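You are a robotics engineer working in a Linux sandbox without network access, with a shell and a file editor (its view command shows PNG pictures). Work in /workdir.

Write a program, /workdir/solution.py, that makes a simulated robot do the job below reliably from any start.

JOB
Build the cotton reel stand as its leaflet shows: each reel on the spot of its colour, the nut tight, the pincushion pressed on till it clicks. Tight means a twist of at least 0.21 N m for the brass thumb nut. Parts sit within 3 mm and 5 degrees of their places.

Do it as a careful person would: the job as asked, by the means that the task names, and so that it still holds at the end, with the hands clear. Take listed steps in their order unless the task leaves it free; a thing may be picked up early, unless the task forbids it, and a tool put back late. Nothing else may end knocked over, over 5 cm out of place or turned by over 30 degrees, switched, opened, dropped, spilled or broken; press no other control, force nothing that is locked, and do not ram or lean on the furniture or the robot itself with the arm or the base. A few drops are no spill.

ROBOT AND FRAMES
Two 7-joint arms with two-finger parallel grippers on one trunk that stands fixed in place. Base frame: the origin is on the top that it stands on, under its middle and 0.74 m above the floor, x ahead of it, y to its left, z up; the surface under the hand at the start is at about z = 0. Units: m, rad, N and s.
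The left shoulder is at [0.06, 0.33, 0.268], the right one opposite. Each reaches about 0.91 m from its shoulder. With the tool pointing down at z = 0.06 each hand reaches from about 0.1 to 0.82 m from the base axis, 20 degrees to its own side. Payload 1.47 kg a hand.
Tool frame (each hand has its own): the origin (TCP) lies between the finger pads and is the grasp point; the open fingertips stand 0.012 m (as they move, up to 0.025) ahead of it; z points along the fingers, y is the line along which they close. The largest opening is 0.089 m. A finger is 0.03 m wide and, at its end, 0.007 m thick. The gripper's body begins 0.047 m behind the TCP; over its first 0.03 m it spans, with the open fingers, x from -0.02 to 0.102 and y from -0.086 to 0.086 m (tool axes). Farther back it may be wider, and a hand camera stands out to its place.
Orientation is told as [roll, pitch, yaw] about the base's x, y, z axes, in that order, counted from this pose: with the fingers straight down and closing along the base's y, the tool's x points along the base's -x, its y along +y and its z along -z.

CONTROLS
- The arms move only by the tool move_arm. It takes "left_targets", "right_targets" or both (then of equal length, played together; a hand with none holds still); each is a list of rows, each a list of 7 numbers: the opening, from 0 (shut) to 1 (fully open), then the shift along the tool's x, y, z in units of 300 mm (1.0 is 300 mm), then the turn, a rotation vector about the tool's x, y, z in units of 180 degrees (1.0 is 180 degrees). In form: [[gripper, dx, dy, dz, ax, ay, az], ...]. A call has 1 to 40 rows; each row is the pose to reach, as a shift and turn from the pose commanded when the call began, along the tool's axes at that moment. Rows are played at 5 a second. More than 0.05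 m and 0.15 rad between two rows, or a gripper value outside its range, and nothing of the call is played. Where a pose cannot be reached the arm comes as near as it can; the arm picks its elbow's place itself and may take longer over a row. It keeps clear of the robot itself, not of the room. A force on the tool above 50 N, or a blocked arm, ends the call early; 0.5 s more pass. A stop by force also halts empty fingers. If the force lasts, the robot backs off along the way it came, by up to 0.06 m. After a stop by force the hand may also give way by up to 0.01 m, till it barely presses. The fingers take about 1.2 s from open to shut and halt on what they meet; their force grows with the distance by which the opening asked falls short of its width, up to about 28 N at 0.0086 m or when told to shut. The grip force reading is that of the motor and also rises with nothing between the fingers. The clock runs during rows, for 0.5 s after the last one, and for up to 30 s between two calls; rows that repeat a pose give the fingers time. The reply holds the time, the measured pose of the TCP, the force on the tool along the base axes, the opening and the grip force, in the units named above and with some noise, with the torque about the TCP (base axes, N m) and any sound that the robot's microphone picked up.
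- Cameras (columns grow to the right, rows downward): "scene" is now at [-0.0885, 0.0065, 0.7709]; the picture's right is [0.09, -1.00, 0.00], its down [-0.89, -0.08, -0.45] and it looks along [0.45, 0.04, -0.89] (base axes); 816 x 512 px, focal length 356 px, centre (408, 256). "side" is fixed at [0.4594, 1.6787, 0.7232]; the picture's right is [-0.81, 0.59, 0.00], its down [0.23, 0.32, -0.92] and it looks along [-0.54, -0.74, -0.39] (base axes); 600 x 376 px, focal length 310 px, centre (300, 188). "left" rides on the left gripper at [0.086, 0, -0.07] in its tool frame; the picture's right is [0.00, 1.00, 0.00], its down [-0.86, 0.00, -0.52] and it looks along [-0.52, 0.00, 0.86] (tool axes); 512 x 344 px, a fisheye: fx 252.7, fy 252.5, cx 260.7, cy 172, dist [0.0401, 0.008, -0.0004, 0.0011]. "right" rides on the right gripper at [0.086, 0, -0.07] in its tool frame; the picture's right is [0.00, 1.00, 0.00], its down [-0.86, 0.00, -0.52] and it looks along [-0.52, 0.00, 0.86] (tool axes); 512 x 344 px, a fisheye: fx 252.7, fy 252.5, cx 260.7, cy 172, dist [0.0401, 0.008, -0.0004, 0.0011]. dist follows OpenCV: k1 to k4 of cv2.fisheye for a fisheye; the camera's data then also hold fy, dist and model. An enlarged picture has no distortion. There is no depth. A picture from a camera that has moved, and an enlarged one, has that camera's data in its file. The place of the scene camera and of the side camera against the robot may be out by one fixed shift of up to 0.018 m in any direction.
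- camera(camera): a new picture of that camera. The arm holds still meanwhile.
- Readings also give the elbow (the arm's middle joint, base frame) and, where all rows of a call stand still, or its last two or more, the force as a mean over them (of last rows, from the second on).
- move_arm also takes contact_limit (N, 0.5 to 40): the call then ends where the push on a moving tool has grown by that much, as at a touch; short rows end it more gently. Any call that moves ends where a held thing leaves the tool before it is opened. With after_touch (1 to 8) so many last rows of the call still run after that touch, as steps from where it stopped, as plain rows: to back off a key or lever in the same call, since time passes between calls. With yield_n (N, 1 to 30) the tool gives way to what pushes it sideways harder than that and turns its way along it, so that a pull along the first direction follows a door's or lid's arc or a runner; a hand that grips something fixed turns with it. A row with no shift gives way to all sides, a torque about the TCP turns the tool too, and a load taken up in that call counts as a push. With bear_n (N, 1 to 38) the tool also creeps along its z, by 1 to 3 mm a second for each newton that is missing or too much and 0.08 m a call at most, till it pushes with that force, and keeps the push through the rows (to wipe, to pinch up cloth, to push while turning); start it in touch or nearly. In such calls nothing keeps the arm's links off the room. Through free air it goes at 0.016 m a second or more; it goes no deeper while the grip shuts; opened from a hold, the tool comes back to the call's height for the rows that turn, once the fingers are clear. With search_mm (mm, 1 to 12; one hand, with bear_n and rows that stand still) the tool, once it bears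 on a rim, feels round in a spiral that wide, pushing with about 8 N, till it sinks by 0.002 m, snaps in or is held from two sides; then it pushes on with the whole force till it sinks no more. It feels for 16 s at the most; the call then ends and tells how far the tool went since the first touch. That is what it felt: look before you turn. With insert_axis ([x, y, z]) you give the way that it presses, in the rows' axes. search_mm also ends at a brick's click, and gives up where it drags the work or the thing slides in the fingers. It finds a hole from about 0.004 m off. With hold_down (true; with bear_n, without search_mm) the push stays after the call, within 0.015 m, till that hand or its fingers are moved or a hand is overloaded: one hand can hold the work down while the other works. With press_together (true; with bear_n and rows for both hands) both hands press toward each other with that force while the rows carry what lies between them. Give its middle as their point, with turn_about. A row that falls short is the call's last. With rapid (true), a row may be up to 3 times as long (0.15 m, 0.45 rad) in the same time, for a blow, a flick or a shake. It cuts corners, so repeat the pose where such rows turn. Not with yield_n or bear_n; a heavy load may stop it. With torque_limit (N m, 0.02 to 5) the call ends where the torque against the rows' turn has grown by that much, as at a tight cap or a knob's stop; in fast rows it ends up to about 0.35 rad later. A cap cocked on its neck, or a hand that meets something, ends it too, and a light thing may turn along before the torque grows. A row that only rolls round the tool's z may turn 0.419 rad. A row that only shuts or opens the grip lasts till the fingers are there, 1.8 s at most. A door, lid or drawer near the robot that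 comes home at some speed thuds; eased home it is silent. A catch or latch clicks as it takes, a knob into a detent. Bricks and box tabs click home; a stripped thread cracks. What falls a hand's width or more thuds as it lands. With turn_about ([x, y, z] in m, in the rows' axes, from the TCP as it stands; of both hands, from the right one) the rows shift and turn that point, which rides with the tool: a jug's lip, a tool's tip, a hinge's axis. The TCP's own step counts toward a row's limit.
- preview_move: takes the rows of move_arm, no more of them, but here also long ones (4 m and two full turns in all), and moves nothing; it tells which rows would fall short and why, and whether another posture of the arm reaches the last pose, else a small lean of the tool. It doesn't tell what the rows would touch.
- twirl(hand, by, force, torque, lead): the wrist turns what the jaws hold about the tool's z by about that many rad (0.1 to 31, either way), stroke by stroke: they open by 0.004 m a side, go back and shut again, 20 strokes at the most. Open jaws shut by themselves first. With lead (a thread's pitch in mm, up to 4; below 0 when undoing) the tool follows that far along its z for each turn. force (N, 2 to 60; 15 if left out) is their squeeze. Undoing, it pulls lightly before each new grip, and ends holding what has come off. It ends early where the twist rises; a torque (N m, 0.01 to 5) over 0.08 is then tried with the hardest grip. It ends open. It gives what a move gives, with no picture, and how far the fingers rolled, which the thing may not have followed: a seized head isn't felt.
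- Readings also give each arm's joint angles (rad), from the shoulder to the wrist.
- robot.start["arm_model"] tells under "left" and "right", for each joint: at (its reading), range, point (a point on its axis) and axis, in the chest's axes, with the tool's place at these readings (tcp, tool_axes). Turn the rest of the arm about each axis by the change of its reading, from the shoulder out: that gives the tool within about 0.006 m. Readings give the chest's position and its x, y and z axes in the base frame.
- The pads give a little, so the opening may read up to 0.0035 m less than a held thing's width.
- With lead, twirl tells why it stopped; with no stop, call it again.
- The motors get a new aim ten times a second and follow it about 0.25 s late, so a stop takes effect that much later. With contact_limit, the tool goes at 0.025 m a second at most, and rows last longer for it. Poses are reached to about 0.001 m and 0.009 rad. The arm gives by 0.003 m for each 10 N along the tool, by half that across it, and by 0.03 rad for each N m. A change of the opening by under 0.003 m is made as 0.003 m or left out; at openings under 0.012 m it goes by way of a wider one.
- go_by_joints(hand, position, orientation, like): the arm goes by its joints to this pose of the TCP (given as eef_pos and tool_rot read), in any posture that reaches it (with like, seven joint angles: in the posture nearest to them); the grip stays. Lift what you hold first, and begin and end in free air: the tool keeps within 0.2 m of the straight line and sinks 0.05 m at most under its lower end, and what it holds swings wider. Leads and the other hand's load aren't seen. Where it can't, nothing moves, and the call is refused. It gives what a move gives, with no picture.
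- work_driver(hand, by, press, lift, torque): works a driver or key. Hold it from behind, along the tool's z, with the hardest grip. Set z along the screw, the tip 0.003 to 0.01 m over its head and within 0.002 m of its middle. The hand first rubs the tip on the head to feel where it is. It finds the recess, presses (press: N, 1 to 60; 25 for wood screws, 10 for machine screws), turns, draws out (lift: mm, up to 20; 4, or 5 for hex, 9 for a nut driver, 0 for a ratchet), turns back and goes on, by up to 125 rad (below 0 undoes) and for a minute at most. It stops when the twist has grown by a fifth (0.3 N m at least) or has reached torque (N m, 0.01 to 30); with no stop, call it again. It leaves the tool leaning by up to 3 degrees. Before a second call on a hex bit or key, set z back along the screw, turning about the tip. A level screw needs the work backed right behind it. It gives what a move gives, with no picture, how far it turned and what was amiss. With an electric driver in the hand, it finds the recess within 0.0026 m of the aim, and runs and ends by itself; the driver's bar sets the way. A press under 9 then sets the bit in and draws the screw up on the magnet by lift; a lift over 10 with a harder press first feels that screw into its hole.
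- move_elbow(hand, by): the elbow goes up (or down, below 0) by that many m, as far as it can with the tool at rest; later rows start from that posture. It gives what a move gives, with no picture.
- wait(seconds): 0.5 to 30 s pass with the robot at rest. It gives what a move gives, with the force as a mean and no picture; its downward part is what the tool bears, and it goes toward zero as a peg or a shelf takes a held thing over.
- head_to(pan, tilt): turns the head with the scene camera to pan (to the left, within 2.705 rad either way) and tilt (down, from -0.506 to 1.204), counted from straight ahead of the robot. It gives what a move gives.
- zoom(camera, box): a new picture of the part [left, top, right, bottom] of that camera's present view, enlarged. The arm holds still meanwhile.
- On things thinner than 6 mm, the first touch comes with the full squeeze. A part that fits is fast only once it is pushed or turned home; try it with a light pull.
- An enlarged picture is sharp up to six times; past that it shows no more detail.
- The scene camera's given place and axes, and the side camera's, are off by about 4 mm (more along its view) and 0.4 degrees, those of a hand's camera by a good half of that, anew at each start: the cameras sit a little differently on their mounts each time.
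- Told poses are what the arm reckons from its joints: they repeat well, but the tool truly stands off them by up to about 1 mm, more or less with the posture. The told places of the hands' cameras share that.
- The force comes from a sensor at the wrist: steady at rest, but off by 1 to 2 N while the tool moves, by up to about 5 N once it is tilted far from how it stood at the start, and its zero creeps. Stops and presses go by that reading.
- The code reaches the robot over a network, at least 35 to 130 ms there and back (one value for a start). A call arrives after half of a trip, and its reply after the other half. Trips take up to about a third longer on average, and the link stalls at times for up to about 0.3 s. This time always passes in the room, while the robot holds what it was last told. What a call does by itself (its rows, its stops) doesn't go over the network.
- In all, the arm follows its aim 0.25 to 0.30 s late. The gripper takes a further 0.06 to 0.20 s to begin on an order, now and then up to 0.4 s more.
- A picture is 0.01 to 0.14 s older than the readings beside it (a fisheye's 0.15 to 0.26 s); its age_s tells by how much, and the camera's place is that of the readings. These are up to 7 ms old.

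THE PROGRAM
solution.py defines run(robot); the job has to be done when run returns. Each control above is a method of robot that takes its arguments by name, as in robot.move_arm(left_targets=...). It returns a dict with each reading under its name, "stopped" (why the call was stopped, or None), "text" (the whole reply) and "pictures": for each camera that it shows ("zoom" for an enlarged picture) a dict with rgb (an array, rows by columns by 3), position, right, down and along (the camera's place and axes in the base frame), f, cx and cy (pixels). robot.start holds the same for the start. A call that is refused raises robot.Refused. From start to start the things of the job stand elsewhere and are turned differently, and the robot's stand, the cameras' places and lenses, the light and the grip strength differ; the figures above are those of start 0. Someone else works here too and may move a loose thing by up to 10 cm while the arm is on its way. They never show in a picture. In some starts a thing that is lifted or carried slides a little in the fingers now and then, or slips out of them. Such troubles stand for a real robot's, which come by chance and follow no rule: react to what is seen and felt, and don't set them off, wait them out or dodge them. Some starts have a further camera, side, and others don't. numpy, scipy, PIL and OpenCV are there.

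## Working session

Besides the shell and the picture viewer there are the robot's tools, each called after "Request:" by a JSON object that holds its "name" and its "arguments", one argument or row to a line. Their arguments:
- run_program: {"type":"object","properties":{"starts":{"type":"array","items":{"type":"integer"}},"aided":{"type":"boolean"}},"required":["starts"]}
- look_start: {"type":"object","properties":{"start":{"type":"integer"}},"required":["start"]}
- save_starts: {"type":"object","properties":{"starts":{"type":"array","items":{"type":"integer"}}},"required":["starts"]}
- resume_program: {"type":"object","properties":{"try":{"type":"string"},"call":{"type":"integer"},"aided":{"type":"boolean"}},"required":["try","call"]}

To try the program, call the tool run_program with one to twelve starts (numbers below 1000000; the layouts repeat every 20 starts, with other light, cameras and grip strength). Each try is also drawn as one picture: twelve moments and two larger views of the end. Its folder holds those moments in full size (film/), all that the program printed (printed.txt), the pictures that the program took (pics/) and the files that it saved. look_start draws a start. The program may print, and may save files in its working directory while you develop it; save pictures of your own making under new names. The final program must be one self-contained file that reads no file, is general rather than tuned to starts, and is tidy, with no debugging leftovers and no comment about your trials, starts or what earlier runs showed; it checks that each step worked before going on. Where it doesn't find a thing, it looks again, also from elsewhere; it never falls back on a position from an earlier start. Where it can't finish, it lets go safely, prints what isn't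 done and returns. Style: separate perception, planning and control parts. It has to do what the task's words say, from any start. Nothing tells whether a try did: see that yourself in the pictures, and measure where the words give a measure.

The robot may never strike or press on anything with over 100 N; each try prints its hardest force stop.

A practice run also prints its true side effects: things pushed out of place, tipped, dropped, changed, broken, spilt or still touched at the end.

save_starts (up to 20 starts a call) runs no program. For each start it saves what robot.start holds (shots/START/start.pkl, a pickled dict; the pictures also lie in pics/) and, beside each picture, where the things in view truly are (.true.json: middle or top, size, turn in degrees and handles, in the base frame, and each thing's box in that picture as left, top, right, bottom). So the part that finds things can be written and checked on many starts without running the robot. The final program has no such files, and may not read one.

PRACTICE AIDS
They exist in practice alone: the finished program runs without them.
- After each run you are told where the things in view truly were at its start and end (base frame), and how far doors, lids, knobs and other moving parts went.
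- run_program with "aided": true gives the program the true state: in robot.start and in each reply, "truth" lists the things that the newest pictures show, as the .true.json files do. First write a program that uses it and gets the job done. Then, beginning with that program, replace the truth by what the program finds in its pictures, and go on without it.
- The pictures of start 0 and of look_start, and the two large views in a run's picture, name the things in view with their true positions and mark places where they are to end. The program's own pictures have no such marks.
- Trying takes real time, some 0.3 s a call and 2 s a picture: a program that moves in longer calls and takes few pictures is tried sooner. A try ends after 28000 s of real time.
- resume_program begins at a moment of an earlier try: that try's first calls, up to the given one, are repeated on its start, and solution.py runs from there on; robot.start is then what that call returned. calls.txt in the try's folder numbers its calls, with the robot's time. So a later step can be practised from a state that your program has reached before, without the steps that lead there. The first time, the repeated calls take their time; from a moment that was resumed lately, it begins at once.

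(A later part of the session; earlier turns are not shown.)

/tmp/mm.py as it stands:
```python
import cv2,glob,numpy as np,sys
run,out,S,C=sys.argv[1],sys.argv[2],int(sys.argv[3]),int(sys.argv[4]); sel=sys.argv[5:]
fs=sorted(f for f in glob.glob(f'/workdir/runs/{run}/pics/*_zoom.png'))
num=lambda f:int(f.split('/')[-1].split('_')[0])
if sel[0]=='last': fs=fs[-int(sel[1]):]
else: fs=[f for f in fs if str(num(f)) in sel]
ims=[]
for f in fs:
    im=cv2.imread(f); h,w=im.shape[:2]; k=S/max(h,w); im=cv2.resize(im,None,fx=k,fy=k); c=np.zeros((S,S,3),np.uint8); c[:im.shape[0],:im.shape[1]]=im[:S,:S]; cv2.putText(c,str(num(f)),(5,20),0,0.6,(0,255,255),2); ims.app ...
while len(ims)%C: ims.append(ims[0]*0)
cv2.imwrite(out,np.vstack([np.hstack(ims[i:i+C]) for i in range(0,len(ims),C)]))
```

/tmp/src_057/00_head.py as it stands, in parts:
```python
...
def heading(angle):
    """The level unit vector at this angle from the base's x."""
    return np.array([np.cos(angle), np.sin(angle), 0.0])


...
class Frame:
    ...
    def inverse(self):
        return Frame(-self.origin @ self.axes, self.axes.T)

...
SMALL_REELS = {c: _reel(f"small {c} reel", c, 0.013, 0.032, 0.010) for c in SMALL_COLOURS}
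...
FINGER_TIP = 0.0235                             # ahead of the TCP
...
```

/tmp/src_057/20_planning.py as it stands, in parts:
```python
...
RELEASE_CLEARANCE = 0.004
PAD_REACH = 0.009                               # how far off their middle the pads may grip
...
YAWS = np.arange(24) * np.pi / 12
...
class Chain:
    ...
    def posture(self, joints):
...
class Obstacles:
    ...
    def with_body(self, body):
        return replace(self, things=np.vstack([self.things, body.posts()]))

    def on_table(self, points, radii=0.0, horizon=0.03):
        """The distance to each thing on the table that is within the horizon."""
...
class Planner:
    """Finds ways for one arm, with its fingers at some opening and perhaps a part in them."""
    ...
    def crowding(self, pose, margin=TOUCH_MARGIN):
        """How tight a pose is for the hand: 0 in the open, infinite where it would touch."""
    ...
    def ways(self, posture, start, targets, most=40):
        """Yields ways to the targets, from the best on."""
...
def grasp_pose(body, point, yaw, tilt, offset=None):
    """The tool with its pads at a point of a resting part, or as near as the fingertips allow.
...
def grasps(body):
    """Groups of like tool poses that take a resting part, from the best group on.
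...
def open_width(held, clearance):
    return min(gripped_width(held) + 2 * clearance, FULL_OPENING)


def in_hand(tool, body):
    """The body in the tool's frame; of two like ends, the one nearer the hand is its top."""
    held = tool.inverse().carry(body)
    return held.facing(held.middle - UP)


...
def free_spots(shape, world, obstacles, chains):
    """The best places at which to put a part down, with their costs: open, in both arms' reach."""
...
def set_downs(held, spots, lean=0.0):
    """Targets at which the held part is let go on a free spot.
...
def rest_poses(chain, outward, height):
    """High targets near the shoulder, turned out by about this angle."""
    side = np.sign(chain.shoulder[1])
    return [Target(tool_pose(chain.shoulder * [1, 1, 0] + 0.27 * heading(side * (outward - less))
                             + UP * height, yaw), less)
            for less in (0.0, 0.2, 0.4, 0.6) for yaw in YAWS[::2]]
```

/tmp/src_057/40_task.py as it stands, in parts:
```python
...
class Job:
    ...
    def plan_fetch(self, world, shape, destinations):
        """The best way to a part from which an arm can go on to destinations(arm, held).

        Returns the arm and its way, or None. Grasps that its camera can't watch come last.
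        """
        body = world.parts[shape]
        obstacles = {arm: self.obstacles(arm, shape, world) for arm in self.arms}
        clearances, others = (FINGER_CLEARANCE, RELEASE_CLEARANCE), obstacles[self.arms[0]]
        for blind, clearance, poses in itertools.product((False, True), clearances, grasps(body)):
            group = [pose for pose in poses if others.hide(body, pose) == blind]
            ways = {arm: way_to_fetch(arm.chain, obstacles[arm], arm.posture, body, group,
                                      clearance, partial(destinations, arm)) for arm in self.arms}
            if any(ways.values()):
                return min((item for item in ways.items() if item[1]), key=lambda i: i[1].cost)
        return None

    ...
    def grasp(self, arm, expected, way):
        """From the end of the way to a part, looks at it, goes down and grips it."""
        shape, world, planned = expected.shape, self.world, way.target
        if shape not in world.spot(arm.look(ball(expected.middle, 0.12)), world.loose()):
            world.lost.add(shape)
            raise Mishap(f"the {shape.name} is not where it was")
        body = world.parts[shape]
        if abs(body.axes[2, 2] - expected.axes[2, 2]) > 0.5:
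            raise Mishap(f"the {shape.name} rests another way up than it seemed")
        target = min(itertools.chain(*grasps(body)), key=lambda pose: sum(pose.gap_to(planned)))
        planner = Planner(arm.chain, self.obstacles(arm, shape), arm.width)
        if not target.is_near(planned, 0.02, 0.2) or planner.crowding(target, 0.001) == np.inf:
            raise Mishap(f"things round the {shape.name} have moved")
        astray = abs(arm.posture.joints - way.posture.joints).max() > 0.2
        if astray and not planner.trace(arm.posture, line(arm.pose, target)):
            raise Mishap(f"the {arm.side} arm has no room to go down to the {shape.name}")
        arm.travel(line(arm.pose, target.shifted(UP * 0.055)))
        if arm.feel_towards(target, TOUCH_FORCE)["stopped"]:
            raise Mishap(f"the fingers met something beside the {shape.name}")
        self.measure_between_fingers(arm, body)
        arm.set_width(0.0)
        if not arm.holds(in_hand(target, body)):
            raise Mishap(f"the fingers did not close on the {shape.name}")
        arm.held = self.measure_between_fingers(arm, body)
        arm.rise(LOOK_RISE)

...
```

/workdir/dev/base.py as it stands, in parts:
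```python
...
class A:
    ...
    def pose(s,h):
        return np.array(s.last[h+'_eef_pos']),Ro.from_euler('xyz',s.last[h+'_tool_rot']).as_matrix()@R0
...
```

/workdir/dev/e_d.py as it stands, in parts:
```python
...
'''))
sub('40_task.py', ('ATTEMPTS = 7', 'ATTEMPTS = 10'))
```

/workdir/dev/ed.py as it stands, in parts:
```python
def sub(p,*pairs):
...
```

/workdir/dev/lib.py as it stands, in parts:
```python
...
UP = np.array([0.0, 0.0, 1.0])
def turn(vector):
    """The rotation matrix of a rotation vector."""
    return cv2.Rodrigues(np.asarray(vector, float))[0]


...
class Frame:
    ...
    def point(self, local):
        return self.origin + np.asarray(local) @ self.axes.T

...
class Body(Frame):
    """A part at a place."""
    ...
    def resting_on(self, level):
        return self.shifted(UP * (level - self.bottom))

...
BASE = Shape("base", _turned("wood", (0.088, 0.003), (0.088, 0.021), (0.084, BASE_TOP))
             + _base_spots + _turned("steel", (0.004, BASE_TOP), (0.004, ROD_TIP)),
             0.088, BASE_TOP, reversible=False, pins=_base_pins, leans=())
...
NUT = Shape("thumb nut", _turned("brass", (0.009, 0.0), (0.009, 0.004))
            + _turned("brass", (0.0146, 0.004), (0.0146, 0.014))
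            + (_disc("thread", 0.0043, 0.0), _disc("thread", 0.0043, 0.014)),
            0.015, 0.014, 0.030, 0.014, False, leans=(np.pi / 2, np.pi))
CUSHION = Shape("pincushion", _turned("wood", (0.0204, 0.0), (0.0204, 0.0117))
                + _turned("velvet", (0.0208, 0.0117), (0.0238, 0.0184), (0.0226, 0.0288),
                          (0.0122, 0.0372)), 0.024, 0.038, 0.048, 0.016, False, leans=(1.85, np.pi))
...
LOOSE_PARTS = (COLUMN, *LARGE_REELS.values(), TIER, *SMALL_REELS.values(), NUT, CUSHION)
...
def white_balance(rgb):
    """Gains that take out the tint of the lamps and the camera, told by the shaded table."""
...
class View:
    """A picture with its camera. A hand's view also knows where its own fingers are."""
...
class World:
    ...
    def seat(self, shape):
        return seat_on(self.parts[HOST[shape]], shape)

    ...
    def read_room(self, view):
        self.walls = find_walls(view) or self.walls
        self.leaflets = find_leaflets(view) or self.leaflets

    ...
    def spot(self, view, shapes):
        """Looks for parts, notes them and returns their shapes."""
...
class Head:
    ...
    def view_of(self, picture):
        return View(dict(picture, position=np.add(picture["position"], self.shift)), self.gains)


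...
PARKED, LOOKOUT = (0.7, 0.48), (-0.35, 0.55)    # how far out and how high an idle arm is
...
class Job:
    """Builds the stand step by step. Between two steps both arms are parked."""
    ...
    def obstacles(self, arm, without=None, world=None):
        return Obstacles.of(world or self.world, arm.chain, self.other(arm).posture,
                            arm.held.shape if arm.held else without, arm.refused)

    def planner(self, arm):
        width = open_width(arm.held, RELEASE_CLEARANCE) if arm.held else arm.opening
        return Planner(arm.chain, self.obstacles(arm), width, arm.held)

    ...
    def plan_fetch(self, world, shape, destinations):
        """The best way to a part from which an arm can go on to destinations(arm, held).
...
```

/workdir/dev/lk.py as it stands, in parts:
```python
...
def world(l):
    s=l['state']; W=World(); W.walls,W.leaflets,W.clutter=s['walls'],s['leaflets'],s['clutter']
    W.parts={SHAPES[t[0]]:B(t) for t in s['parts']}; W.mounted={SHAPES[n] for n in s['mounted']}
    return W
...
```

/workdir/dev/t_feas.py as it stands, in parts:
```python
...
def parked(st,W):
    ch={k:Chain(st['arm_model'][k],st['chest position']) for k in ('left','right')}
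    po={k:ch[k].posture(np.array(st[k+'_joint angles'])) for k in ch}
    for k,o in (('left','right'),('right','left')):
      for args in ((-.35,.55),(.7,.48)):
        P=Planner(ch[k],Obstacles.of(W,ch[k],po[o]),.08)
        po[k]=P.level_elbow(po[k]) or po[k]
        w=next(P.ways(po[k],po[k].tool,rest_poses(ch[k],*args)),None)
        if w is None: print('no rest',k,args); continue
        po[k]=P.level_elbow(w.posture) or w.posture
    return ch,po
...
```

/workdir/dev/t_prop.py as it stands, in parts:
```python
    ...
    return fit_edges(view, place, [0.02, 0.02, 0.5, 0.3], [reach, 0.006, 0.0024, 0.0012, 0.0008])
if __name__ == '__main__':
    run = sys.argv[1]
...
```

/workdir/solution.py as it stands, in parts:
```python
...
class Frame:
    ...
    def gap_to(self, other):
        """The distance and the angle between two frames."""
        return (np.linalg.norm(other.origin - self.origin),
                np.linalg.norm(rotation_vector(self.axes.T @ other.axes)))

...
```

```bash
cd /workdir && sed -n '/^class Obstacles/,/^def way_to_fetch/p' src/20_planning.py
```

```text
class Obstacles:
    """What one arm has to keep clear of."""
    things: np.ndarray                          # posts round the parts
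    clutter: np.ndarray                         # posts round whatever else lies on the table
    leaflets: list
    walls: tuple
    robot_posts: np.ndarray
    other_arm: np.ndarray                       # spheres
    refused: tuple = ()                         # tests for poses that have proved no good

    @classmethod
    def of(cls, world, chain, other_arm, without=None, refused=()):
        things = [post for shape, body in world.parts.items() if shape is not without
                  for post in body.posts()]
        robot_posts = [(0, 0, 0.055, 0.06), (0, 0, 0.04, 0.9)] + [
            (*shoulder[:2], *size) for shoulder in (chain.shoulder, other_arm.points[1])
            for size in ((0.062, 0.03), (0.052, 0.32))]
        return cls(np.reshape(things, (-1, 4)), world.clutter, world.leaflets, world.walls,
                   np.array(robot_posts), other_arm.outline(), tuple(refused))

    def with_body(self, body):
        return replace(self, things=np.vstack([self.things, body.posts()]))

    def on_table(self, points, radii=0.0, horizon=0.03):
        """The distance to each thing on the table that is within the horizon."""
        far = horizon + np.max(radii)
        low, high = points.min(0) - far, points.max(0) + far
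        result = [[horizon], [(leaflet_distances(foot, points) - radii).min() - 0.01
                              for foot in self.leaflets]]
        for posts in (self.things, self.clutter):
            near = posts[np.all((posts[:, :2] + posts[:, 2:3] > low[:2])
                                & (posts[:, :2] - posts[:, 2:3] < high[:2]), axis=1)
                         & (posts[:, 3] > low[2])]
            if len(near):
                lower = points[:, 2] <= max(near[:, 3].max() + far, points[:, 2].min())
                distances = post_distances(near, points[lower],
                                           np.broadcast_to(radii, lower.shape)[lower])
                result.append(distances if posts is self.things else [distances.min()])
        return np.concatenate(result)

    def hide(self, body, tool):
        """Whether other parts hide much of a body from the camera of a hand."""
        rays = np.linspace(body.rim_points()[::3], tool.carry(HAND_CAMERA).origin, 30, axis=1)
        return np.mean([post_distances(self.things, ray).min() < 0 for ray in rays]) > 0.4

    def to_fixtures(self, points, radii=0.0):
        """The distance to the walls and the robot, less what is uncertain about each."""
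        ahead, right = self.walls
        to_walls = np.minimum(ahead - points[:, 0], points[:, 1] - right) - 0.017
        to_arm = (cdist(points, self.other_arm[:, :3]) - self.other_arm[:, 3]).min(1) - 0.02
        return min((np.minimum(to_walls, to_arm) - radii).min(),
                   post_distances(self.robot_posts, points, radii).min() + 0.005)


# ---- Ways from pose to pose ----------------------------------------------------------

def line(start, goal, step=ROW_SHIFT):
    """The poses on the straight way to the goal, without the start."""
    distance, angle = start.gap_to(goal)
    count = max(1, int(np.ceil(max(distance / step, angle / ROW_TURN))))
    return [start.towards(goal, share) for share in np.arange(1, count + 1) / count]


def climb(poses, z, is_free):
    """The z at each pose of a hand that sets out at some z, rises where it must and never sinks."""
    heights = []
    for pose in poses:
        while not is_free(pose.at_height(z)):
            z += 0.01
        heights.append(z)
    return heights


def tool_pose(pad_point, yaw, tilt=0.0, pad=PAD):
    """The tool with its pads at a point. A tilt above 0 lowers the camera's side."""
    axes = turn(UP * yaw) @ TOOL_DOWN @ turn([0.0, -tilt, 0.0])
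    return Frame(pad_point - axes @ pad, axes)


class Target(NamedTuple):
    """A pose for the tool, to be reached straight down from this far above it."""
    pose: Frame
    cost: float = 0.0
    rise: float = 0.0


class Way(NamedTuple):
    """Travel to a pose above the target; from there the hand can go straight down to it."""
    steps: list
    above: Frame
    target: Frame
    posture: Posture                            # above the target
    cost: float
    opening: float                              # that there is room for


class Planner:
    """Finds ways for one arm, with its fingers at some opening and perhaps a part in them."""

    def __init__(self, chain, obstacles, opening, held=None):
        self.chain, self.obstacles, self.opening = chain, obstacles, opening
        self.fine, self.coarse = (hand_points(round(opening, 3), s) for s in (0.007, 0.016))
        self.load = held.rim_points() if held else np.empty((0, 3))

    def crowding(self, pose, margin=TOUCH_MARGIN):
        """How tight a pose is for the hand: 0 in the open, infinite where it would touch."""
        points = pose.point(self.coarse)
        if points[:, 2].min() < 0.0005 or self.obstacles.to_fixtures(points) < 4 * margin:
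            return np.inf
        distances = self.obstacles.on_table(pose.point(self.fine))
        if distances.min() < margin:
            return np.inf
        return float((np.clip(1 - distances / 0.025, 0, 1) ** 3).sum())

    def trace(self, posture, poses, swivel=np.inf):
        """The steps along the poses and the last posture, or None if the arm can't or mustn't.

        A step is a pose, or a posture that brings back an elbow which has drifted aside by
        more than the swivel.
        """
        least, steps = min(FIXTURE_MARGIN, self.room_left(posture) - 0.002), []
        for pose in poses:
            posture = self.chain.follow(posture, pose)
            if posture is None or self.room_left(posture) < least:
                return None
            steps.append(pose)
            level = self.level_elbow(posture) if abs(posture.joints[2]) > swivel else None
            if level:
                posture = level
                steps.append(level)
        return steps, posture

    def room_left(self, posture):
        spheres = posture.links()
        centres, radii, hand = spheres[:, :3], spheres[:, 3], posture.tool.point(self.coarse)
        return min(self.obstacles.to_fixtures(centres, radii),
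                   self.obstacles.to_fixtures(hand), posture.to_shoulder(hand),
                   self.obstacles.on_table(centres, radii).min(), (centres[:, 2] - radii).min())

    def is_jammed(self, posture):
        """Whether a link is up against a wall or the robot."""
        spheres = posture.links()
        return self.obstacles.to_fixtures(spheres[:, :3], spheres[:, 3]) < 0

    def level_elbow(self, posture):
        """The posture for the same pose with the arm in one upright plane, or None."""
        points = posture.tool.point(np.vstack([self.coarse, self.load]))
        if min(points[:, 2].min(), self.obstacles.on_table(points).min()) < 0.029:
            return None
        for swivel in np.linspace(posture.joints[2], 0.0, 9)[1:]:
            posture = self.chain.follow(posture, posture.tool, swivel)
            if posture is None or self.room_left(posture) < FIXTURE_MARGIN:
                return None
        return posture

    def yaw_change(self, posture, goal):
        """The turn about the vertical, to the goal's yaw, that keeps the wrist within range."""
        start, end = (self.chain.bearing(pose.point(WRIST)) for pose in (posture.tool, goal))
        changes = wrap(goal.yaw - posture.tool.yaw) + np.array([0, 2, -2]) * np.pi
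        rolls = posture.joints[6] + np.sign(posture.axes[6, 2]) * (changes - end + start)
        best = abs(rolls).argmin()
        return changes[best], rolls[best]

    def swing(self, start, goal, yaw_change, pull=0.0):
        """Closely spaced poses that take the wrist round the shoulder; every third is a row.

        Halfway, the wrist is drawn in by the pull.
        """
        chain = self.chain
        ends = np.array([(chain.bearing(p), chain.reach(p), p[2])
                         for p in (start.point(WRIST), goal.point(WRIST))])
        lean = rotation_vector((turn(UP * yaw_change) @ start.axes).T @ goal.axes)

        def pose_at(t):
            bearing, reach, z = ends[0] + t * (ends[1] - ends[0])
            reach = max(reach - 4 * t * (1 - t) * pull, min(*ends[:, 1], TUCKED_REACH))
            wrist = chain.shoulder * [1, 1, 0] + reach * heading(bearing) + UP * z
            axes = turn(UP * t * yaw_change) @ start.axes @ turn(t * lean)
            return Frame(wrist - axes @ WRIST, axes)

        tenths = [pose_at(t).gap_to(pose_at(t + 0.1)) for t in (0.0, 0.45, 0.9)]
        rows = int(10 * np.max(np.divide(tenths, (ROW_SHIFT, ROW_TURN)))) + 1
        return [pose_at(t) for t in np.linspace(0, 1, 3 * rows + 1)]

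    def headroom_test(self, travel):
        """A test of whether a pose is high enough to be passed on a way of this length."""
        margin = min(SWING_MARGIN, TOUCH_MARGIN + 0.3 * travel)
        floor = SWING_FLOOR if travel > 0.05 else 0.0
        cloud = np.vstack([self.coarse, self.load])

        def is_free(pose):
            points = pose.point(cloud)
            return points[:, 2].min() > floor and self.obstacles.on_table(points).min() > margin

        return is_free

    def level_crossings(self, start, goal, yaw_change, is_free):
        """Yields ways up, across and down again that clear the table's things, the lowest first."""
        lowest = min(start.origin[2], goal.origin[2])
        for height in np.arange(lowest, max(lowest, 0.42) + 0.01, 0.025):
            first, last = (p.at_height(max(p.origin[2], height)) for p in (start, goal))
            if not (is_free(first) and is_free(last)):
                continue
            across = self.swing(first, last, yaw_change)
            if all(map(is_free, across)):
                before = line(start, first) + [first] if height > start.origin[2] else []
                after = [last] + line(last, goal) if height > goal.origin[2] else []
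                yield before + across[3::3] + after

    def low_crossing(self, start, goal, yaw_change, is_free, pull=0.0):
        """A way that rises only where it has to."""
        across = self.swing(start, goal, yaw_change, pull)
        heights = np.minimum(climb(across, start.origin[2], is_free),
                             climb(across[::-1], goal.origin[2], is_free)[::-1])
        tops = list(map(Frame.at_height, across, maximum_filter1d(heights, 11)))[::3]
        corners = [start, *tops, tops[-1], goal]
        return [pose for a, b in zip(corners, corners[1:]) for pose in line(a, b)]

    def exposure(self, poses):
        """Grows with a way's length, its height and its nearness to a leaflet."""
        points = np.array([pose.origin for pose in poses])
        nearness = sum(np.clip(0.12 - leaflet_distances(foot, points * [1, 1, 0]), 0, None)
                       for foot in self.obstacles.leaflets)
        return np.sum(points[:, 2] - 0.08 + nearness)

    def routes(self, posture, start, goal):
        """Yields the traces of ways to the goal.

        A part is first carried where a slip does least harm. The last way keeps the elbow close
        to its plane.
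        """
        yaw_change, _ = self.yaw_change(posture, goal)
        travel = np.linalg.norm((goal.origin - start.origin)[:2]) + 0.1 * abs(yaw_change)
        trip = (start, goal, yaw_change, self.headroom_test(travel))
        low = [self.low_crossing(*trip, pull) for pull in PULLS if len(self.load)]
        level = itertools.islice(self.level_crossings(*trip), 2)
        for poses in itertools.chain(sorted(low, key=self.exposure), level):
            yield self.trace(posture, poses, MOST_SWIVEL)
        yield self.trace(posture, self.low_crossing(*trip), MOST_SWIVEL / 3)

    def ways(self, posture, start, targets, most=40):
        """Yields ways to the targets, from the best on."""
        ranked = []
        for pose, cost, rise in targets:
            yaw_change, roll = self.yaw_change(posture, pose)
            cost += 0.03 * abs(yaw_change) + 0.5 * max(0.0, abs(roll) - 2.5)
            if self.within_reach(pose) and not any(test(pose) for test in self.obstacles.refused):
                ranked.append((cost + self.crowding(pose), len(ranked), pose, rise))
        for cost, _, pose, rise in sorted(ranked)[:most]:
            above = pose.shifted(UP * rise)
            routes = self.routes(posture, start, above) if cost < np.inf else ()
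            for steps, arrived in filter(None, routes):
                if self.trace(arrived, line(above, pose)):
                    yield Way(steps, above, pose, arrived, cost, self.opening)
                    break

    def within_reach(self, pose):
        """A quick test by the distance of the wrist from the shoulder."""
        to_wrist = pose.point(WRIST) - self.chain.shoulder
        along = to_wrist @ pose.axes[:, 2]
        beside = np.sqrt(max(to_wrist @ to_wrist - along ** 2, 0.0)) - 0.076
        return 0.125 < np.hypot(along, beside) < 0.635


# ---- Where to put the hand -----------------------------------------------------------

def grasp_pose(body, point, yaw, tilt, offset=None):
    """The tool with its pads at a point of a resting part, or as near as the fingertips allow.

    The offset is the part's x between the pads; without one, it is near their lower edge.
    """
    pad = PAD + [offset or np.clip(0.016 * np.sin(tilt), -0.008, 0.008), 0.0, 0.0]
    tips = 0.015 * abs(np.sin(tilt)) - pad[0] * np.sin(tilt) + (FINGER_TIP - pad[2]) * np.cos(tilt)
    return tool_pose(point + UP * max(body.bottom + tips + 0.003 - point[2], 0.0), yaw, tilt, pad)


def grasps(body):
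    """Groups of like tool poses that take a resting part, from the best group on.

    Leaning and offset grasps reach parts close to other things. A part that lies on its side is
    best taken near one end and at a slant, so that a quarter turn of the hand stands it up. Where
    its sides are hemmed in, it is taken by its ends, or askew.
    """
    shape, axis = body.shape, body.axes[:, 2]
    tilts = (0.0, -0.3, 0.3, -0.6, 0.58, -0.9)
    styles = [(tilt, None) for tilt in tilts] + [(0.0, -PAD_REACH)]
    styles += [(tilt, PAD_REACH if tilt <= 0 else -PAD_REACH) for tilt in tilts]
    if abs(axis[2]) > 0.95:
        point, top = body.point(UP * shape.grip_height), body.middle + UP * shape.height / 2
        groups = [[grasp_pose(body, point, yaw, *style) for yaw in YAWS] for style in styles]
        return [g for g in groups if g[0].inverse().point(top)[2] < FINGER_TIP - LEAST_BITE]
    yaw, to_end = np.arctan2(axis[1], axis[0]), axis * max(shape.height / 2 - 0.008, 0.0)
    by_sides = [[grasp_pose(body, body.middle - end * np.sign(tilt) * to_end,
                            yaw + np.pi * (end < 0), tilt) for end in (1, -1)]
                for tilt in (0.6, -1.05, 0.35, 0.0, -0.3, -0.6)]
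    skews = [(0.5, 1.5), (1 / 6, 5 / 6, 7 / 6, 11 / 6), (1 / 3, 2 / 3, 4 / 3, 5 / 3)]
    return by_sides + [[grasp_pose(body, body.middle, yaw + skew * np.pi, *style) for skew in some]
                       for style in styles for some in skews]


def is_square(held):
    """Whether the fingers are on the round sides of a part that is given in the tool's frame."""
    return abs(held.axes[1, 2]) < 0.2


def gripped_width(held):
    """How far apart the fingers stand on a part that is given in the tool's frame."""
    shape, skew = held.shape, abs(held.axes[1, 2])
    if is_square(held):
        return shape.grip_width
    return shape.height * skew + shape.grip_width * np.sqrt(max(1 - skew ** 2, 0.0))


def open_width(held, clearance):
    return min(gripped_width(held) + 2 * clearance, FULL_OPENING)


def in_hand(tool, body):
    """The body in the tool's frame; of two like ends, the one nearer the hand is its top."""
    held = tool.inverse().carry(body)
    return held.facing(held.middle - UP)


def setting(held, foot, yaw, lean=0.0):
    """The tool's pose, at this yaw, that has the held part on a point, upright or leaning."""
    axis = TOOL_DOWN @ held.axes[:, 2]
    hinge = np.cross(axis, UP) + [0.0, 1e-9, 0.0]
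    excess = np.arctan2(np.linalg.norm(hinge), axis[2]) - lean
    axes = turn(UP * yaw) @ turn(hinge / np.linalg.norm(hinge) * excess) @ TOOL_DOWN
    return Frame(foot - axes @ held.origin, axes)


def seating(held, seat, yaw):
    """The tool's pose that puts the held part on its seat; the tier decides the yaw itself."""
    pose = setting(held, seat.origin, yaw)
    if held.shape.pins:
        pose = pose.turned(turn(UP * (seat.yaw - pose.carry(held).yaw)), seat.origin)
    return pose


def entry_height(shape):
    """The z at which a part's foot meets the tip of its pin."""
    if shape in ON_THE_ROD:
        return ROD_TIP
    return BASE_PIN_TIP if HOST[shape] is BASE else ON_THE_ROD[TIER] + TIER_PIN_TIP


def landing_height(shape):
    """The z down to which a part's foot slides on its pin."""
    if shape in ON_THE_ROD:
        return THREAD_START if shape is NUT else ON_THE_ROD[shape]
    return BASE_TOP if HOST[shape] is BASE else ON_THE_ROD[TIER] + TIER_TOP


def seatings(held, seat):
    """Targets at which the held part is let go on its pin.

    The column, whose rod meets the palm, and a reel held at a slant slide the last of the way.
    """
    shape, floor = held.shape, landing_height(held.shape)
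    slide = 0.03 if shape is COLUMN else 0.012 if shape in SPOT_COLOUR else 0.002
    gaps = np.arange(SET_GAP, slide, 0.005)
    return [Target(seating(held, seat.at_height(floor + gap), yaw), 60 * gap,
                   entry_height(shape) + HOVER_GAP - floor - gap)
            for yaw in YAWS[:1 if shape.pins else None] for gap in gaps if is_square(held)]


def free_spots(shape, world, obstacles, chains):
    """The best places at which to put a part down, with their costs: open, in both arms' reach."""
    spots = np.array([(x, y, 0.0) for x in np.arange(0.14, 0.6, 0.02)
                      for y in np.arange(-0.3, 0.31, 0.02)])
    reaches = np.array([chain.reach(spots) for chain in chains])
    strain = np.clip(np.maximum(0.25 - reaches, reaches - 0.52), 0, None).sum(0)
    room = np.array([min(obstacles.on_table(spot[None], horizon=0.12).min(),
                         obstacles.to_fixtures(spot[None]),
                         post_distances(world.clutter, spot[None]).min(initial=1.0) - 0.1)
                     for spot in spots]) - max(shape.radius, shape.height / 2)
    costs = np.where(room > 0.02, 1 + 20 * strain - 10 * np.minimum(room, 0.07), np.inf)
    best = []
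    for k in np.argsort(costs):
        if len(best) < 6 and all(np.linalg.norm(spots[k] - spot) > 0.035 for spot, _ in best):
            best.append((spots[k], costs[k]))
    return best


def set_downs(held, spots, lean=0.0):
    """Targets at which the held part is let go on a free spot.

    Where it is laid on its side, the fingertips may stand out below it by a little.
    """
    if not (lean or is_square(held)):
        return []
    targets = []
    for (spot, cost), yaw in itertools.product(spots, YAWS[::2]):
        pose = setting(held, spot, yaw, lean)
        body = pose.carry(held)
        tips = pose.point([[x, 0.0, FINGER_TIP] for x in (-0.015, 0.015)])[:, 2].min()
        lowest = min(body.bottom, max(tips, body.bottom - 0.012)) if lean else body.bottom
        shift = (spot - body.middle) * [1, 1, 0] + UP * (SET_GAP - lowest)
        targets.append(Target(pose.shifted(shift), cost, LOOK_RISE))
    return targets


def way_to_fetch(chain, obstacles, posture, body, group, clearance, destinations):
```

```bash
cd /workdir && python3 /tmp/mm.py 059_start272 /tmp/m.png 400 3 542 544 575 584 625 807; grep -n "zoom\|camera" runs/059_start272/calls.txt | sed -n '/^49[0-9]/,/^57[0-9]/p' | head -20 | tr '\n' ';'
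```

```text
494:494 801.3 s zoom;497:497 805.6 s zoom;499:499 807.2 s zoom;528:528 839.5 s camera;529:529 839.9 s camera;530:530 840.0 s zoom;531:531 840.1 s zoom;532:532 840.2 s zoom;533:533 840.3 s zoom;539:539 852.5 s zoom;563:563 887.3 s camera;564:564 887.7 s camera;565:565 887.8 s zoom;566:566 887.9 s zoom;567:567 888.0 s zoom;568:568 888.1 s zoom;579:579 903.7 s zoom;
```

View /tmp/m.png

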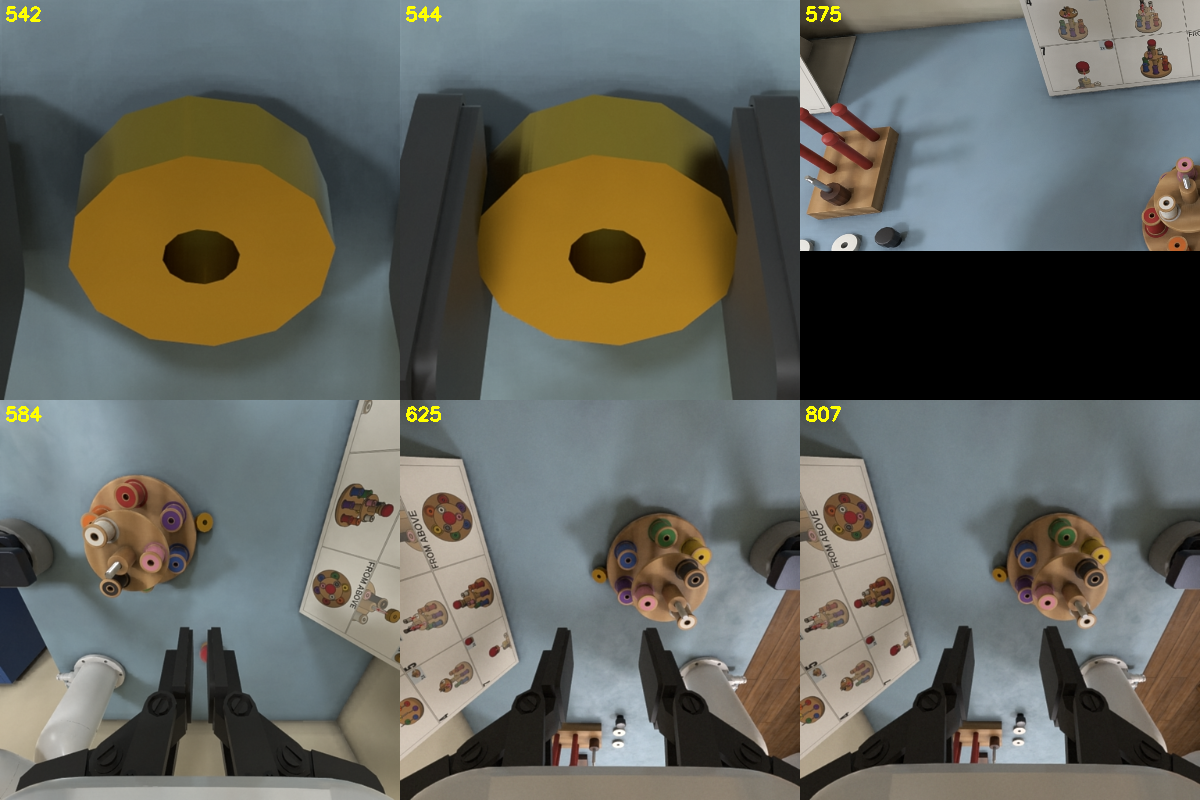

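```bash
cd /workdir/dev && sed -n 1,40p ../src/20_planning.py | head -34; cat > t_272.py <<'EOF'
import sys, json, glob, pickle, time
from lib import *
np.set_printoptions(precision=3, suppress=True, linewidth=200)
def load(f):
    d = json.load(open(f.replace('.png', '.json'))); d['rgb'] = cv2.imread(f)[..., ::-1].copy(); return d
st = pickle.load(open('/workdir/shots/12/start.pkl', 'rb'))
class R:
    start = st
    class Refused(Exception): pass
def setup(nut=(0.324, 0.045), base=(0.224, 0.025, 93), lean=0.0):
    job = Job(R()); W = job.world
    W.read_room(job.head.view_of(load('/workdir/runs/059_start272/pics/573_scene.png')))
    W.parts[BASE] = Body(np.array([*base[:2], 0.0]), turn(UP * np.radians(base[2])), BASE)
    for s in LOOSE_PARTS[:-2]: W.parts[s] = W.seat(s); W.mounted.add(s)
    W.parts[CUSHION] = Body(np.array([0.342, -0.244, 0]), np.eye(3), CUSHION)
    W.parts[NUT] = Body(np.array([*nut, 0.0]), turn([0, lean, 0]), NUT).resting_on(0.0); W.fallen.add(NUT)
    for arm in job.arms:
        arm.calibrated = True
        way = next(job.planner(arm).ways(arm.posture, arm.pose, rest_poses(arm.chain, *PARKED)))
        job.link.readings[arm.side + '_joint angles'] = way.posture.joints; arm.pose = way.above
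    return job, W
if __name__ == '__main__':
    job, W = setup(); print(W.walls, W.leaflets)
    for n, side in ((584, 'right'), (625, 'left')):
        p = load(f'/workdir/runs/059_start272/pics/{n}_zoom.png')
        v = View(p, white_balance(load(f'/workdir/runs/059_start272/pics/000_{side}.png')['rgb']), opening=0.02)
        W.lost.add(NUT); print(n, W.spot(v, [NUT]), W.parts[NUT].middle, W.parts[NUT].axes[:, 2])
    for label, body in (('seen', W.parts[NUT]), ('true', setup()[1].parts[NUT])):
        W.parts[NUT] = body; arm = job.arms[0]; ob = job.obstacles(arm, NUT); ob = ob.with_body(body) if body.upright else ob
        for g in grasps(body):
            P = Planner(arm.chain, ob, open_width(in_hand(g[0], body), RELEASE_CLEARANCE))
            d = [ob.on_table(p.point(P.fine)).min() for p in g]; k = int(np.argmax(d))
            print(label, round(-np.arcsin(g[k].axes[2, 0]), 2), in_hand(g[k], body).origin, round(np.degrees(g[k].yaw)), round(d[k], 4), P.crowding(g[k]))
        t0 = time.time(); p = job.plan_fetch(W, NUT, partial(to_seat, W)); print(label, p and (p[0].side, p[1].target.origin, p[1].target.yaw), time.time() - t0)
EOF
timeout 200 python3 t_272.py 2>&1 | cut -c1-200
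```

```text
# ======================================================================================
# Planning
# ======================================================================================

ROW_SHIFT, ROW_TURN = 0.042, 0.14               # the most that one row moves the tool
TOUCH_MARGIN = 0.0025                           # kept from things beside a grasp
SWING_MARGIN = 0.02                             # kept from things while travelling
FIXTURE_MARGIN = 4 * TOUCH_MARGIN               # kept from the walls and the robot itself
SWING_FLOOR = 0.095                             # long ways stay above all loose parts
PULLS, TUCKED_REACH = (0.0, 0.08, 0.16), 0.3    # how far a swing may draw the wrist in
FINGER_CLEARANCE = 0.008                        # on each side of a part that is to be taken
RELEASE_CLEARANCE = 0.004
PAD_REACH = 0.009                               # how far off their middle the pads may grip
LEAST_BITE = 0.008                              # how far the fingertips pass a part's top
LOOK_RISE = 0.09                                # above a grasp, the hand looks at the part
HOVER_GAP = 0.018                               # between a held part and the tip of its pin
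SET_GAP = 0.001                                 # a part is let go this high above its seat
ELBOW_RANGE = (0.75, 3.08)                      # neither stretched out nor folded up
FOREARM_RANGE = (-1.35, 1.35)                   # beyond it, the wrist may flip over
LEAST_BEND = 0.15                               # of the wrist, for the same reason
SWIVEL_RANGE = (-0.7, 0.7)                      # beyond it, the arm puts its elbow elsewhere
MOST_SWIVEL = 0.45                              # before the elbow is brought back
WRIST = np.array([0.0, 0.0, -0.247])            # in the tool's frame
YAWS = np.arange(24) * np.pi / 12


# ---- The arm's kinematics ------------------------------------------------------------

class Posture(NamedTuple):
    joints: np.ndarray
    tool: Frame
    points: np.ndarray                          # a point on each joint's axis
    axes: np.ndarray
(0.7580000000000002, -0.554) [array([0.53, 0.08, 0.  ]), array([0.54, 0.92, 0.  ])]
584 {Shape(name='thumb nut', solids=(Solid(material='brass', r0=0.009, z0=0.0, r1=0.009, z1=0.004, x=0.0, y=0.0), Solid(material='brass', r0=0.0146, z0=0.004, r1=0.0146, z1=0.014, x=0.0, y=0.0), Solid
625 {Shape(name='thumb nut', solids=(Solid(material='brass', r0=0.009, z0=0.0, r1=0.009, z1=0.004, x=0.0, y=0.0), Solid(material='brass', r0=0.0146, z0=0.004, r1=0.0146, z1=0.014, x=0.0, y=0.0), Solid
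seen -0.0 [0.    0.    0.012] 180 -0.0067 inf
seen -0.3 [-0.006 -0.     0.015] 15 -0.0102 inf
seen 0.3 [0.006 0.    0.015] -165 -0.0077 inf
seen -0.6 [-0.009  0.     0.014] 15 -0.0061 inf
seen 0.58 [0.009 0.    0.014] -165 -0.0066 inf
seen -0.9 [-0.009  0.     0.013] 15 -0.0042 inf
seen -0.0 [-0.009  0.     0.012] -165 -0.0015 inf
seen -0.0 [0.009 0.    0.012] 60 -0.0087 inf
seen None 2.4573144912719727
true -0.0 [0.    0.    0.026] -150 -0.0067 inf
true -0.3 [-0.01  -0.     0.028] 15 -0.0113 inf
true 0.3 [0.01  0.    0.028] -165 -0.0075 inf
true -0.6 [-0.017 -0.     0.026] 15 -0.0061 inf
true 0.58 [0.017 0.    0.026] -165 -0.0066 inf
true -0.9 [-0.02   0.     0.022] 0 -0.0042 inf
true -0.0 [-0.009  0.     0.026] -165 -0.0001 inf
true -0.0 [0.009 0.    0.026] -30 -0.0062 inf
true None 2.2820310592651367
```

```bash
cd /workdir/dev && cat > t_272b.py <<'EOF'
from t_272 import *
job, W = setup(); arm = job.arms[0]; base = W.parts[BASE]
for n, side in ((584, 'right'), (625, 'left')):
    p = load(f'/workdir/runs/059_start272/pics/{n}_zoom.png')
    v = View(p, white_balance(load(f'/workdir/runs/059_start272/pics/000_{side}.png')['rgb']), opening=0.02)
    W.lost.add(NUT); W.spot(v, [NUT]); print(n, W.parts[NUT].middle, W.parts[NUT].axes[:, 2])
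for shape, lean in ((NUT, 0.0), (NUT, np.pi), (SMALL_REELS['pink'], 0.0), (CUSHION, 0.0)):
  for gap in (-0.004, -0.001, 0.002):
    for b in (0.2, 0.55):
        body = Body(base.origin + heading(b) * (0.088 + shape.radius + gap), turn([0, lean, 0]), shape).resting_on(0.0)
        ob = job.obstacles(arm, shape) if shape is not CUSHION else job.obstacles(arm, NUT); ob = ob.with_body(body) if body.upright else ob
        out = []
        for style in ((0.0, -0.009), (0.06, -0.009), (0.12, -0.009), (0.12, -0.011), (0.2, -0.009), (-0.12, 0.009), (-0.2, 0.009), (0.3, -0.009)):
            g = [grasp_pose(body, body.point(UP * shape.grip_height), yaw, *style) for yaw in YAWS]
            P = Planner(arm.chain, ob, open_width(in_hand(g[0], body), RELEASE_CLEARANCE))
            g = [p for p in g if abs(np.sin(p.yaw - b)) < 0.6]
            d = [ob.on_table(p.point(P.fine)).min() for p in g]
            top = body.middle + UP * shape.height / 2
            out.append(f"{style}:{max(d)*1000:.1f}/{(FINGER_TIP - g[0].inverse().point(top)[2])*1000:.1f}")
        print(shape.name[:9], round(lean, 1), gap, b, ' '.join(out))
EOF
timeout 100 python3 t_272b.py 2>&1 | cut -c1-260
```

```text
584 [0.325 0.043 0.007] [0. 0. 1.]
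625 [0.321 0.052 0.007] [ 0.  0. -1.]
thumb nut 0.0 -0.004 0.2 (0.0, -0.009):-3.1/11.0 (0.06, -0.009):2.5/9.6 (0.12, -0.009):4.0/8.2 (0.12, -0.011):4.0/8.0 (0.2, -0.009):3.6/6.6 (-0.12, 0.009):-11.7/8.2 (-0.2, 0.009):-6.2/6.6 (0.3, -0.009):2.6/4.7
thumb nut 0.0 -0.004 0.55 (0.0, -0.009):-3.0/11.0 (0.06, -0.009):2.6/9.6 (0.12, -0.009):4.0/8.2 (0.12, -0.011):4.0/8.0 (0.2, -0.009):4.0/6.6 (-0.12, 0.009):-12.0/8.2 (-0.2, 0.009):-6.6/6.6 (0.3, -0.009):3.3/4.7
thumb nut 0.0 -0.001 0.2 (0.0, -0.009):-0.1/11.0 (0.06, -0.009):4.0/9.6 (0.12, -0.009):4.0/8.2 (0.12, -0.011):4.0/8.0 (0.2, -0.009):4.0/6.6 (-0.12, 0.009):-11.2/8.2 (-0.2, 0.009):-5.4/6.6 (0.3, -0.009):4.1/4.7
thumb nut 0.0 -0.001 0.55 (0.0, -0.009):-0.0/11.0 (0.06, -0.009):4.0/9.6 (0.12, -0.009):4.0/8.2 (0.12, -0.011):4.0/8.0 (0.2, -0.009):4.0/6.6 (-0.12, 0.009):-11.2/8.2 (-0.2, 0.009):-5.6/6.6 (0.3, -0.009):4.1/4.7
thumb nut 0.0 0.002 0.2 (0.0, -0.009):2.9/11.0 (0.06, -0.009):4.0/9.6 (0.12, -0.009):4.0/8.2 (0.12, -0.011):4.0/8.0 (0.2, -0.009):4.0/6.6 (-0.12, 0.009):-10.5/8.2 (-0.2, 0.009):-4.4/6.6 (0.3, -0.009):4.1/4.7
thumb nut 0.0 0.002 0.55 (0.0, -0.009):3.0/11.0 (0.06, -0.009):4.0/9.6 (0.12, -0.009):4.0/8.2 (0.12, -0.011):4.0/8.0 (0.2, -0.009):4.0/6.6 (-0.12, 0.009):-11.0/8.2 (-0.2, 0.009):-4.4/6.6 (0.3, -0.009):4.1/4.7
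thumb nut 3.1 -0.004 0.2 (0.0, -0.009):-3.1/11.0 (0.06, -0.009):2.5/9.6 (0.12, -0.009):4.4/8.2 (0.12, -0.011):6.3/8.0 (0.2, -0.009):3.6/6.6 (-0.12, 0.009):-11.7/8.2 (-0.2, 0.009):-6.2/6.6 (0.3, -0.009):2.6/4.7
thumb nut 3.1 -0.004 0.55 (0.0, -0.009):-3.0/11.0 (0.06, -0.009):2.6/9.6 (0.12, -0.009):5.1/8.2 (0.12, -0.011):7.0/8.0 (0.2, -0.009):4.3/6.6 (-0.12, 0.009):-12.0/8.2 (-0.2, 0.009):-6.6/6.6 (0.3, -0.009):3.3/4.7
thumb nut 3.1 -0.001 0.2 (0.0, -0.009):-0.1/11.0 (0.06, -0.009):5.5/9.6 (0.12, -0.009):7.3/8.2 (0.12, -0.011):9.3/8.0 (0.2, -0.009):6.5/6.6 (-0.12, 0.009):-11.2/8.2 (-0.2, 0.009):-5.4/6.6 (0.3, -0.009):5.5/4.7
thumb nut 3.1 -0.001 0.55 (0.0, -0.009):-0.0/11.0 (0.06, -0.009):5.6/9.6 (0.12, -0.009):8.0/8.2 (0.12, -0.011):10.0/8.0 (0.2, -0.009):7.2/6.6 (-0.12, 0.009):-11.2/8.2 (-0.2, 0.009):-5.6/6.6 (0.3, -0.009):6.3/4.7
thumb nut 3.1 0.002 0.2 (0.0, -0.009):2.9/11.0 (0.06, -0.009):8.5/9.6 (0.12, -0.009):10.3/8.2 (0.12, -0.011):12.2/8.0 (0.2, -0.009):9.4/6.6 (-0.12, 0.009):-10.5/8.2 (-0.2, 0.009):-4.4/6.6 (0.3, -0.009):8.5/4.7
thumb nut 3.1 0.002 0.55 (0.0, -0.009):3.0/11.0 (0.06, -0.009):8.6/9.6 (0.12, -0.009):11.0/8.2 (0.12, -0.011):12.9/8.0 (0.2, -0.009):10.1/6.6 (-0.12, 0.009):-11.0/8.2 (-0.2, 0.009):-4.4/6.6 (0.3, -0.009):9.2/4.7
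small pin 0.0 -0.004 0.2 (0.0, -0.009):-3.8/25.9 (0.06, -0.009):-3.8/25.9 (0.12, -0.009):-3.8/25.8 (0.12, -0.011):-3.8/25.8 (0.2, -0.009):-3.9/24.2 (-0.12, 0.009):-11.6/25.8 (-0.2, 0.009):-5.8/24.2 (0.3, -0.009):-4.9/21.9
small pin 0.0 -0.004 0.55 (0.0, -0.009):-7.5/25.9 (0.06, -0.009):-7.5/25.9 (0.12, -0.009):-7.1/25.8 (0.12, -0.011):-6.9/25.8 (0.2, -0.009):-6.2/24.2 (-0.12, 0.009):-11.6/25.8 (-0.2, 0.009):-6.8/24.2 (0.3, -0.009):-5.5/21.9
small pin 0.0 -0.001 0.2 (0.0, -0.009):-4.1/25.9 (0.06, -0.009):-4.3/25.9 (0.12, -0.009):-4.4/25.8 (0.12, -0.011):-4.0/25.8 (0.2, -0.009):-4.5/24.2 (-0.12, 0.009):-10.9/25.8 (-0.2, 0.009):-5.6/24.2 (0.3, -0.009):-4.5/21.9
small pin 0.0 -0.001 0.55 (0.0, -0.009):-4.8/25.9 (0.06, -0.009):-5.5/25.9 (0.12, -0.009):-6.1/25.8 (0.12, -0.011):-4.1/25.8 (0.2, -0.009):-5.0/24.2 (-0.12, 0.009):-11.6/25.8 (-0.2, 0.009):-5.6/24.2 (0.3, -0.009):-3.9/21.9
small pin 0.0 0.002 0.2 (0.0, -0.009):-3.2/25.9 (0.06, -0.009):-3.2/25.9 (0.12, -0.009):-3.1/25.8 (0.12, -0.011):-3.2/25.8 (0.2, -0.009):-3.0/24.2 (-0.12, 0.009):-10.9/25.8 (-0.2, 0.009):-5.4/24.2 (0.3, -0.009):-3.0/21.9
small pin 0.0 0.002 0.55 (0.0, -0.009):-1.9/25.9 (0.06, -0.009):-2.6/25.9 (0.12, -0.009):-3.2/25.8 (0.12, -0.011):-1.3/25.8 (0.2, -0.009):-4.0/24.2 (-0.12, 0.009):-10.9/25.8 (-0.2, 0.009):-5.6/24.2 (0.3, -0.009):-2.8/21.9
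pincushio 0.0 -0.004 0.2 (0.0, -0.009):4.0/33.5 (0.06, -0.009):4.0/33.5 (0.12, -0.009):4.0/32.1 (0.12, -0.011):4.0/31.8 (0.2, -0.009):4.0/30.1 (-0.12, 0.009):-9.8/32.1 (-0.2, 0.009):-3.2/30.1 (0.3, -0.009):4.0/27.7
pincushio 0.0 -0.004 0.55 (0.0, -0.009):4.0/33.5 (0.06, -0.009):4.0/33.5 (0.12, -0.009):4.0/32.1 (0.12, -0.011):4.0/31.8 (0.2, -0.009):4.0/30.1 (-0.12, 0.009):-10.5/32.1 (-0.2, 0.009):-4.2/30.1 (0.3, -0.009):4.0/27.7
pincushio 0.0 -0.001 0.2 (0.0, -0.009):4.0/33.5 (0.06, -0.009):4.0/33.5 (0.12, -0.009):4.0/32.1 (0.12, -0.011):4.0/31.8 (0.2, -0.009):4.0/30.1 (-0.12, 0.009):-9.1/32.1 (-0.2, 0.009):-3.2/30.1 (0.3, -0.009):4.0/27.7
pincushio 0.0 -0.001 0.55 (0.0, -0.009):4.0/33.5 (0.06, -0.009):4.0/33.5 (0.12, -0.009):4.0/32.1 (0.12, -0.011):4.0/31.8 (0.2, -0.009):4.0/30.1 (-0.12, 0.009):-9.8/32.1 (-0.2, 0.009):-3.2/30.1 (0.3, -0.009):4.0/27.7
pincushio 0.0 0.002 0.2 (0.0, -0.009):4.0/33.5 (0.06, -0.009):4.0/33.5 (0.12, -0.009):4.0/32.1 (0.12, -0.011):4.0/31.8 (0.2, -0.009):4.0/30.1 (-0.12, 0.009):-8.4/32.1 (-0.2, 0.009):-2.0/30.1 (0.3, -0.009):4.0/27.7
pincushio 0.0 0.002 0.55 (0.0, -0.009):4.0/33.5 (0.06, -0.009):4.0/33.5 (0.12, -0.009):4.0/32.1 (0.12, -0.011):4.0/31.8 (0.2, -0.009):4.0/30.1 (-0.12, 0.009):-9.1/32.1 (-0.2, 0.009):-2.2/30.1 (0.3, -0.009):4.0/27.7
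```

```bash
cd /workdir/dev && cat > e_f.py <<'EOF'
from ed import sub
sub('20_planning.py',
('def grasps(body):\n', 'def grasps(body, fallen):\n'),
('''    its sides are hemmed in, it is taken by its ends, or askew.
''', '''    its sides are hemmed in, it is taken by its ends, or askew. A fallen part may rest against the
    base, where only a slight lean both clears the tier and reaches low enough.
'''),
('''else -PAD_REACH) for tilt in tilts]
''', '''else -PAD_REACH) for tilt in tilts]
    styles += [(0.12, -PAD_REACH)] * fallen
'''))
sub('40_task.py',
('''        body = world.parts[shape]
        obstacles = {arm''', '''        body = world.parts[shape]
        groups = grasps(body, shape in world.fallen)
        obstacles = {arm'''),
('clearances, grasps(body)):', 'clearances, groups):'),
('''        target = min(itertools.chain(*grasps(body)), key=lambda pose: sum(pose.gap_to(planned)))
''', '''        poses = itertools.chain(*grasps(body, shape in world.fallen))
        target = min(poses, key=lambda pose: sum(pose.gap_to(planned)))
'''))
EOF
python3 e_f.py; cd ..; ./build.sh; python3 dev/lint.py; grep -n "grasps(" solution.py; awk 'length>100' solution.py | wc -l; cd dev; cat > t_272c.py <<'EOF'
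from t_272 import *
for nut, lean in (((0.325, 0.043), 0.0), ((0.321, 0.052), np.pi)):
    job, W = setup(nut=nut, lean=lean); t0 = time.time()
    spots = free_spots(NUT, W, job.obstacles(job.arms[0]), [a.chain for a in job.arms])
    for name, dest in (('seat', partial(to_seat, W)), *[(l, lambda _, h, l=l: set_downs(h, spots, l)) for l in (0.0, *NUT.leans)]):
        p = job.plan_fetch(W, NUT, dest); print(lean, name, p and (p[0].side, p[1].target.origin, round(p[1].target.yaw, 2), round(-np.arcsin(p[1].target.axes[2, 0]), 2)), round(time.time() - t0))
EOF
timeout 100 python3 t_272c.py
```

```text
2536 solution.py
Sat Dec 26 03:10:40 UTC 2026
unused def run 2528
long function resemblance 43
[]
1490:def grasps(body, fallen):
2186:        groups = grasps(body, shape in world.fallen)
2225:        poses = itertools.chain(*grasps(body, shape in world.fallen))
0
0.0 seat ('left', array([0.335, 0.046, 0.028]), np.float64(-2.88), np.float64(0.12)) 2
0.0 0.0 ('right', array([0.335, 0.046, 0.028]), np.float64(-2.88), np.float64(0.12)) 5
0.0 1.5707963267948966 None 10
0.0 3.141592653589793 None 16
3.141592653589793 seat None 4
3.141592653589793 0.0 None 9
3.141592653589793 1.5707963267948966 None 14
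3.141592653589793 3.141592653589793 ('right', array([0.331, 0.055, 0.028]), np.float64(-2.88), np.float64(0.12)) 16
```

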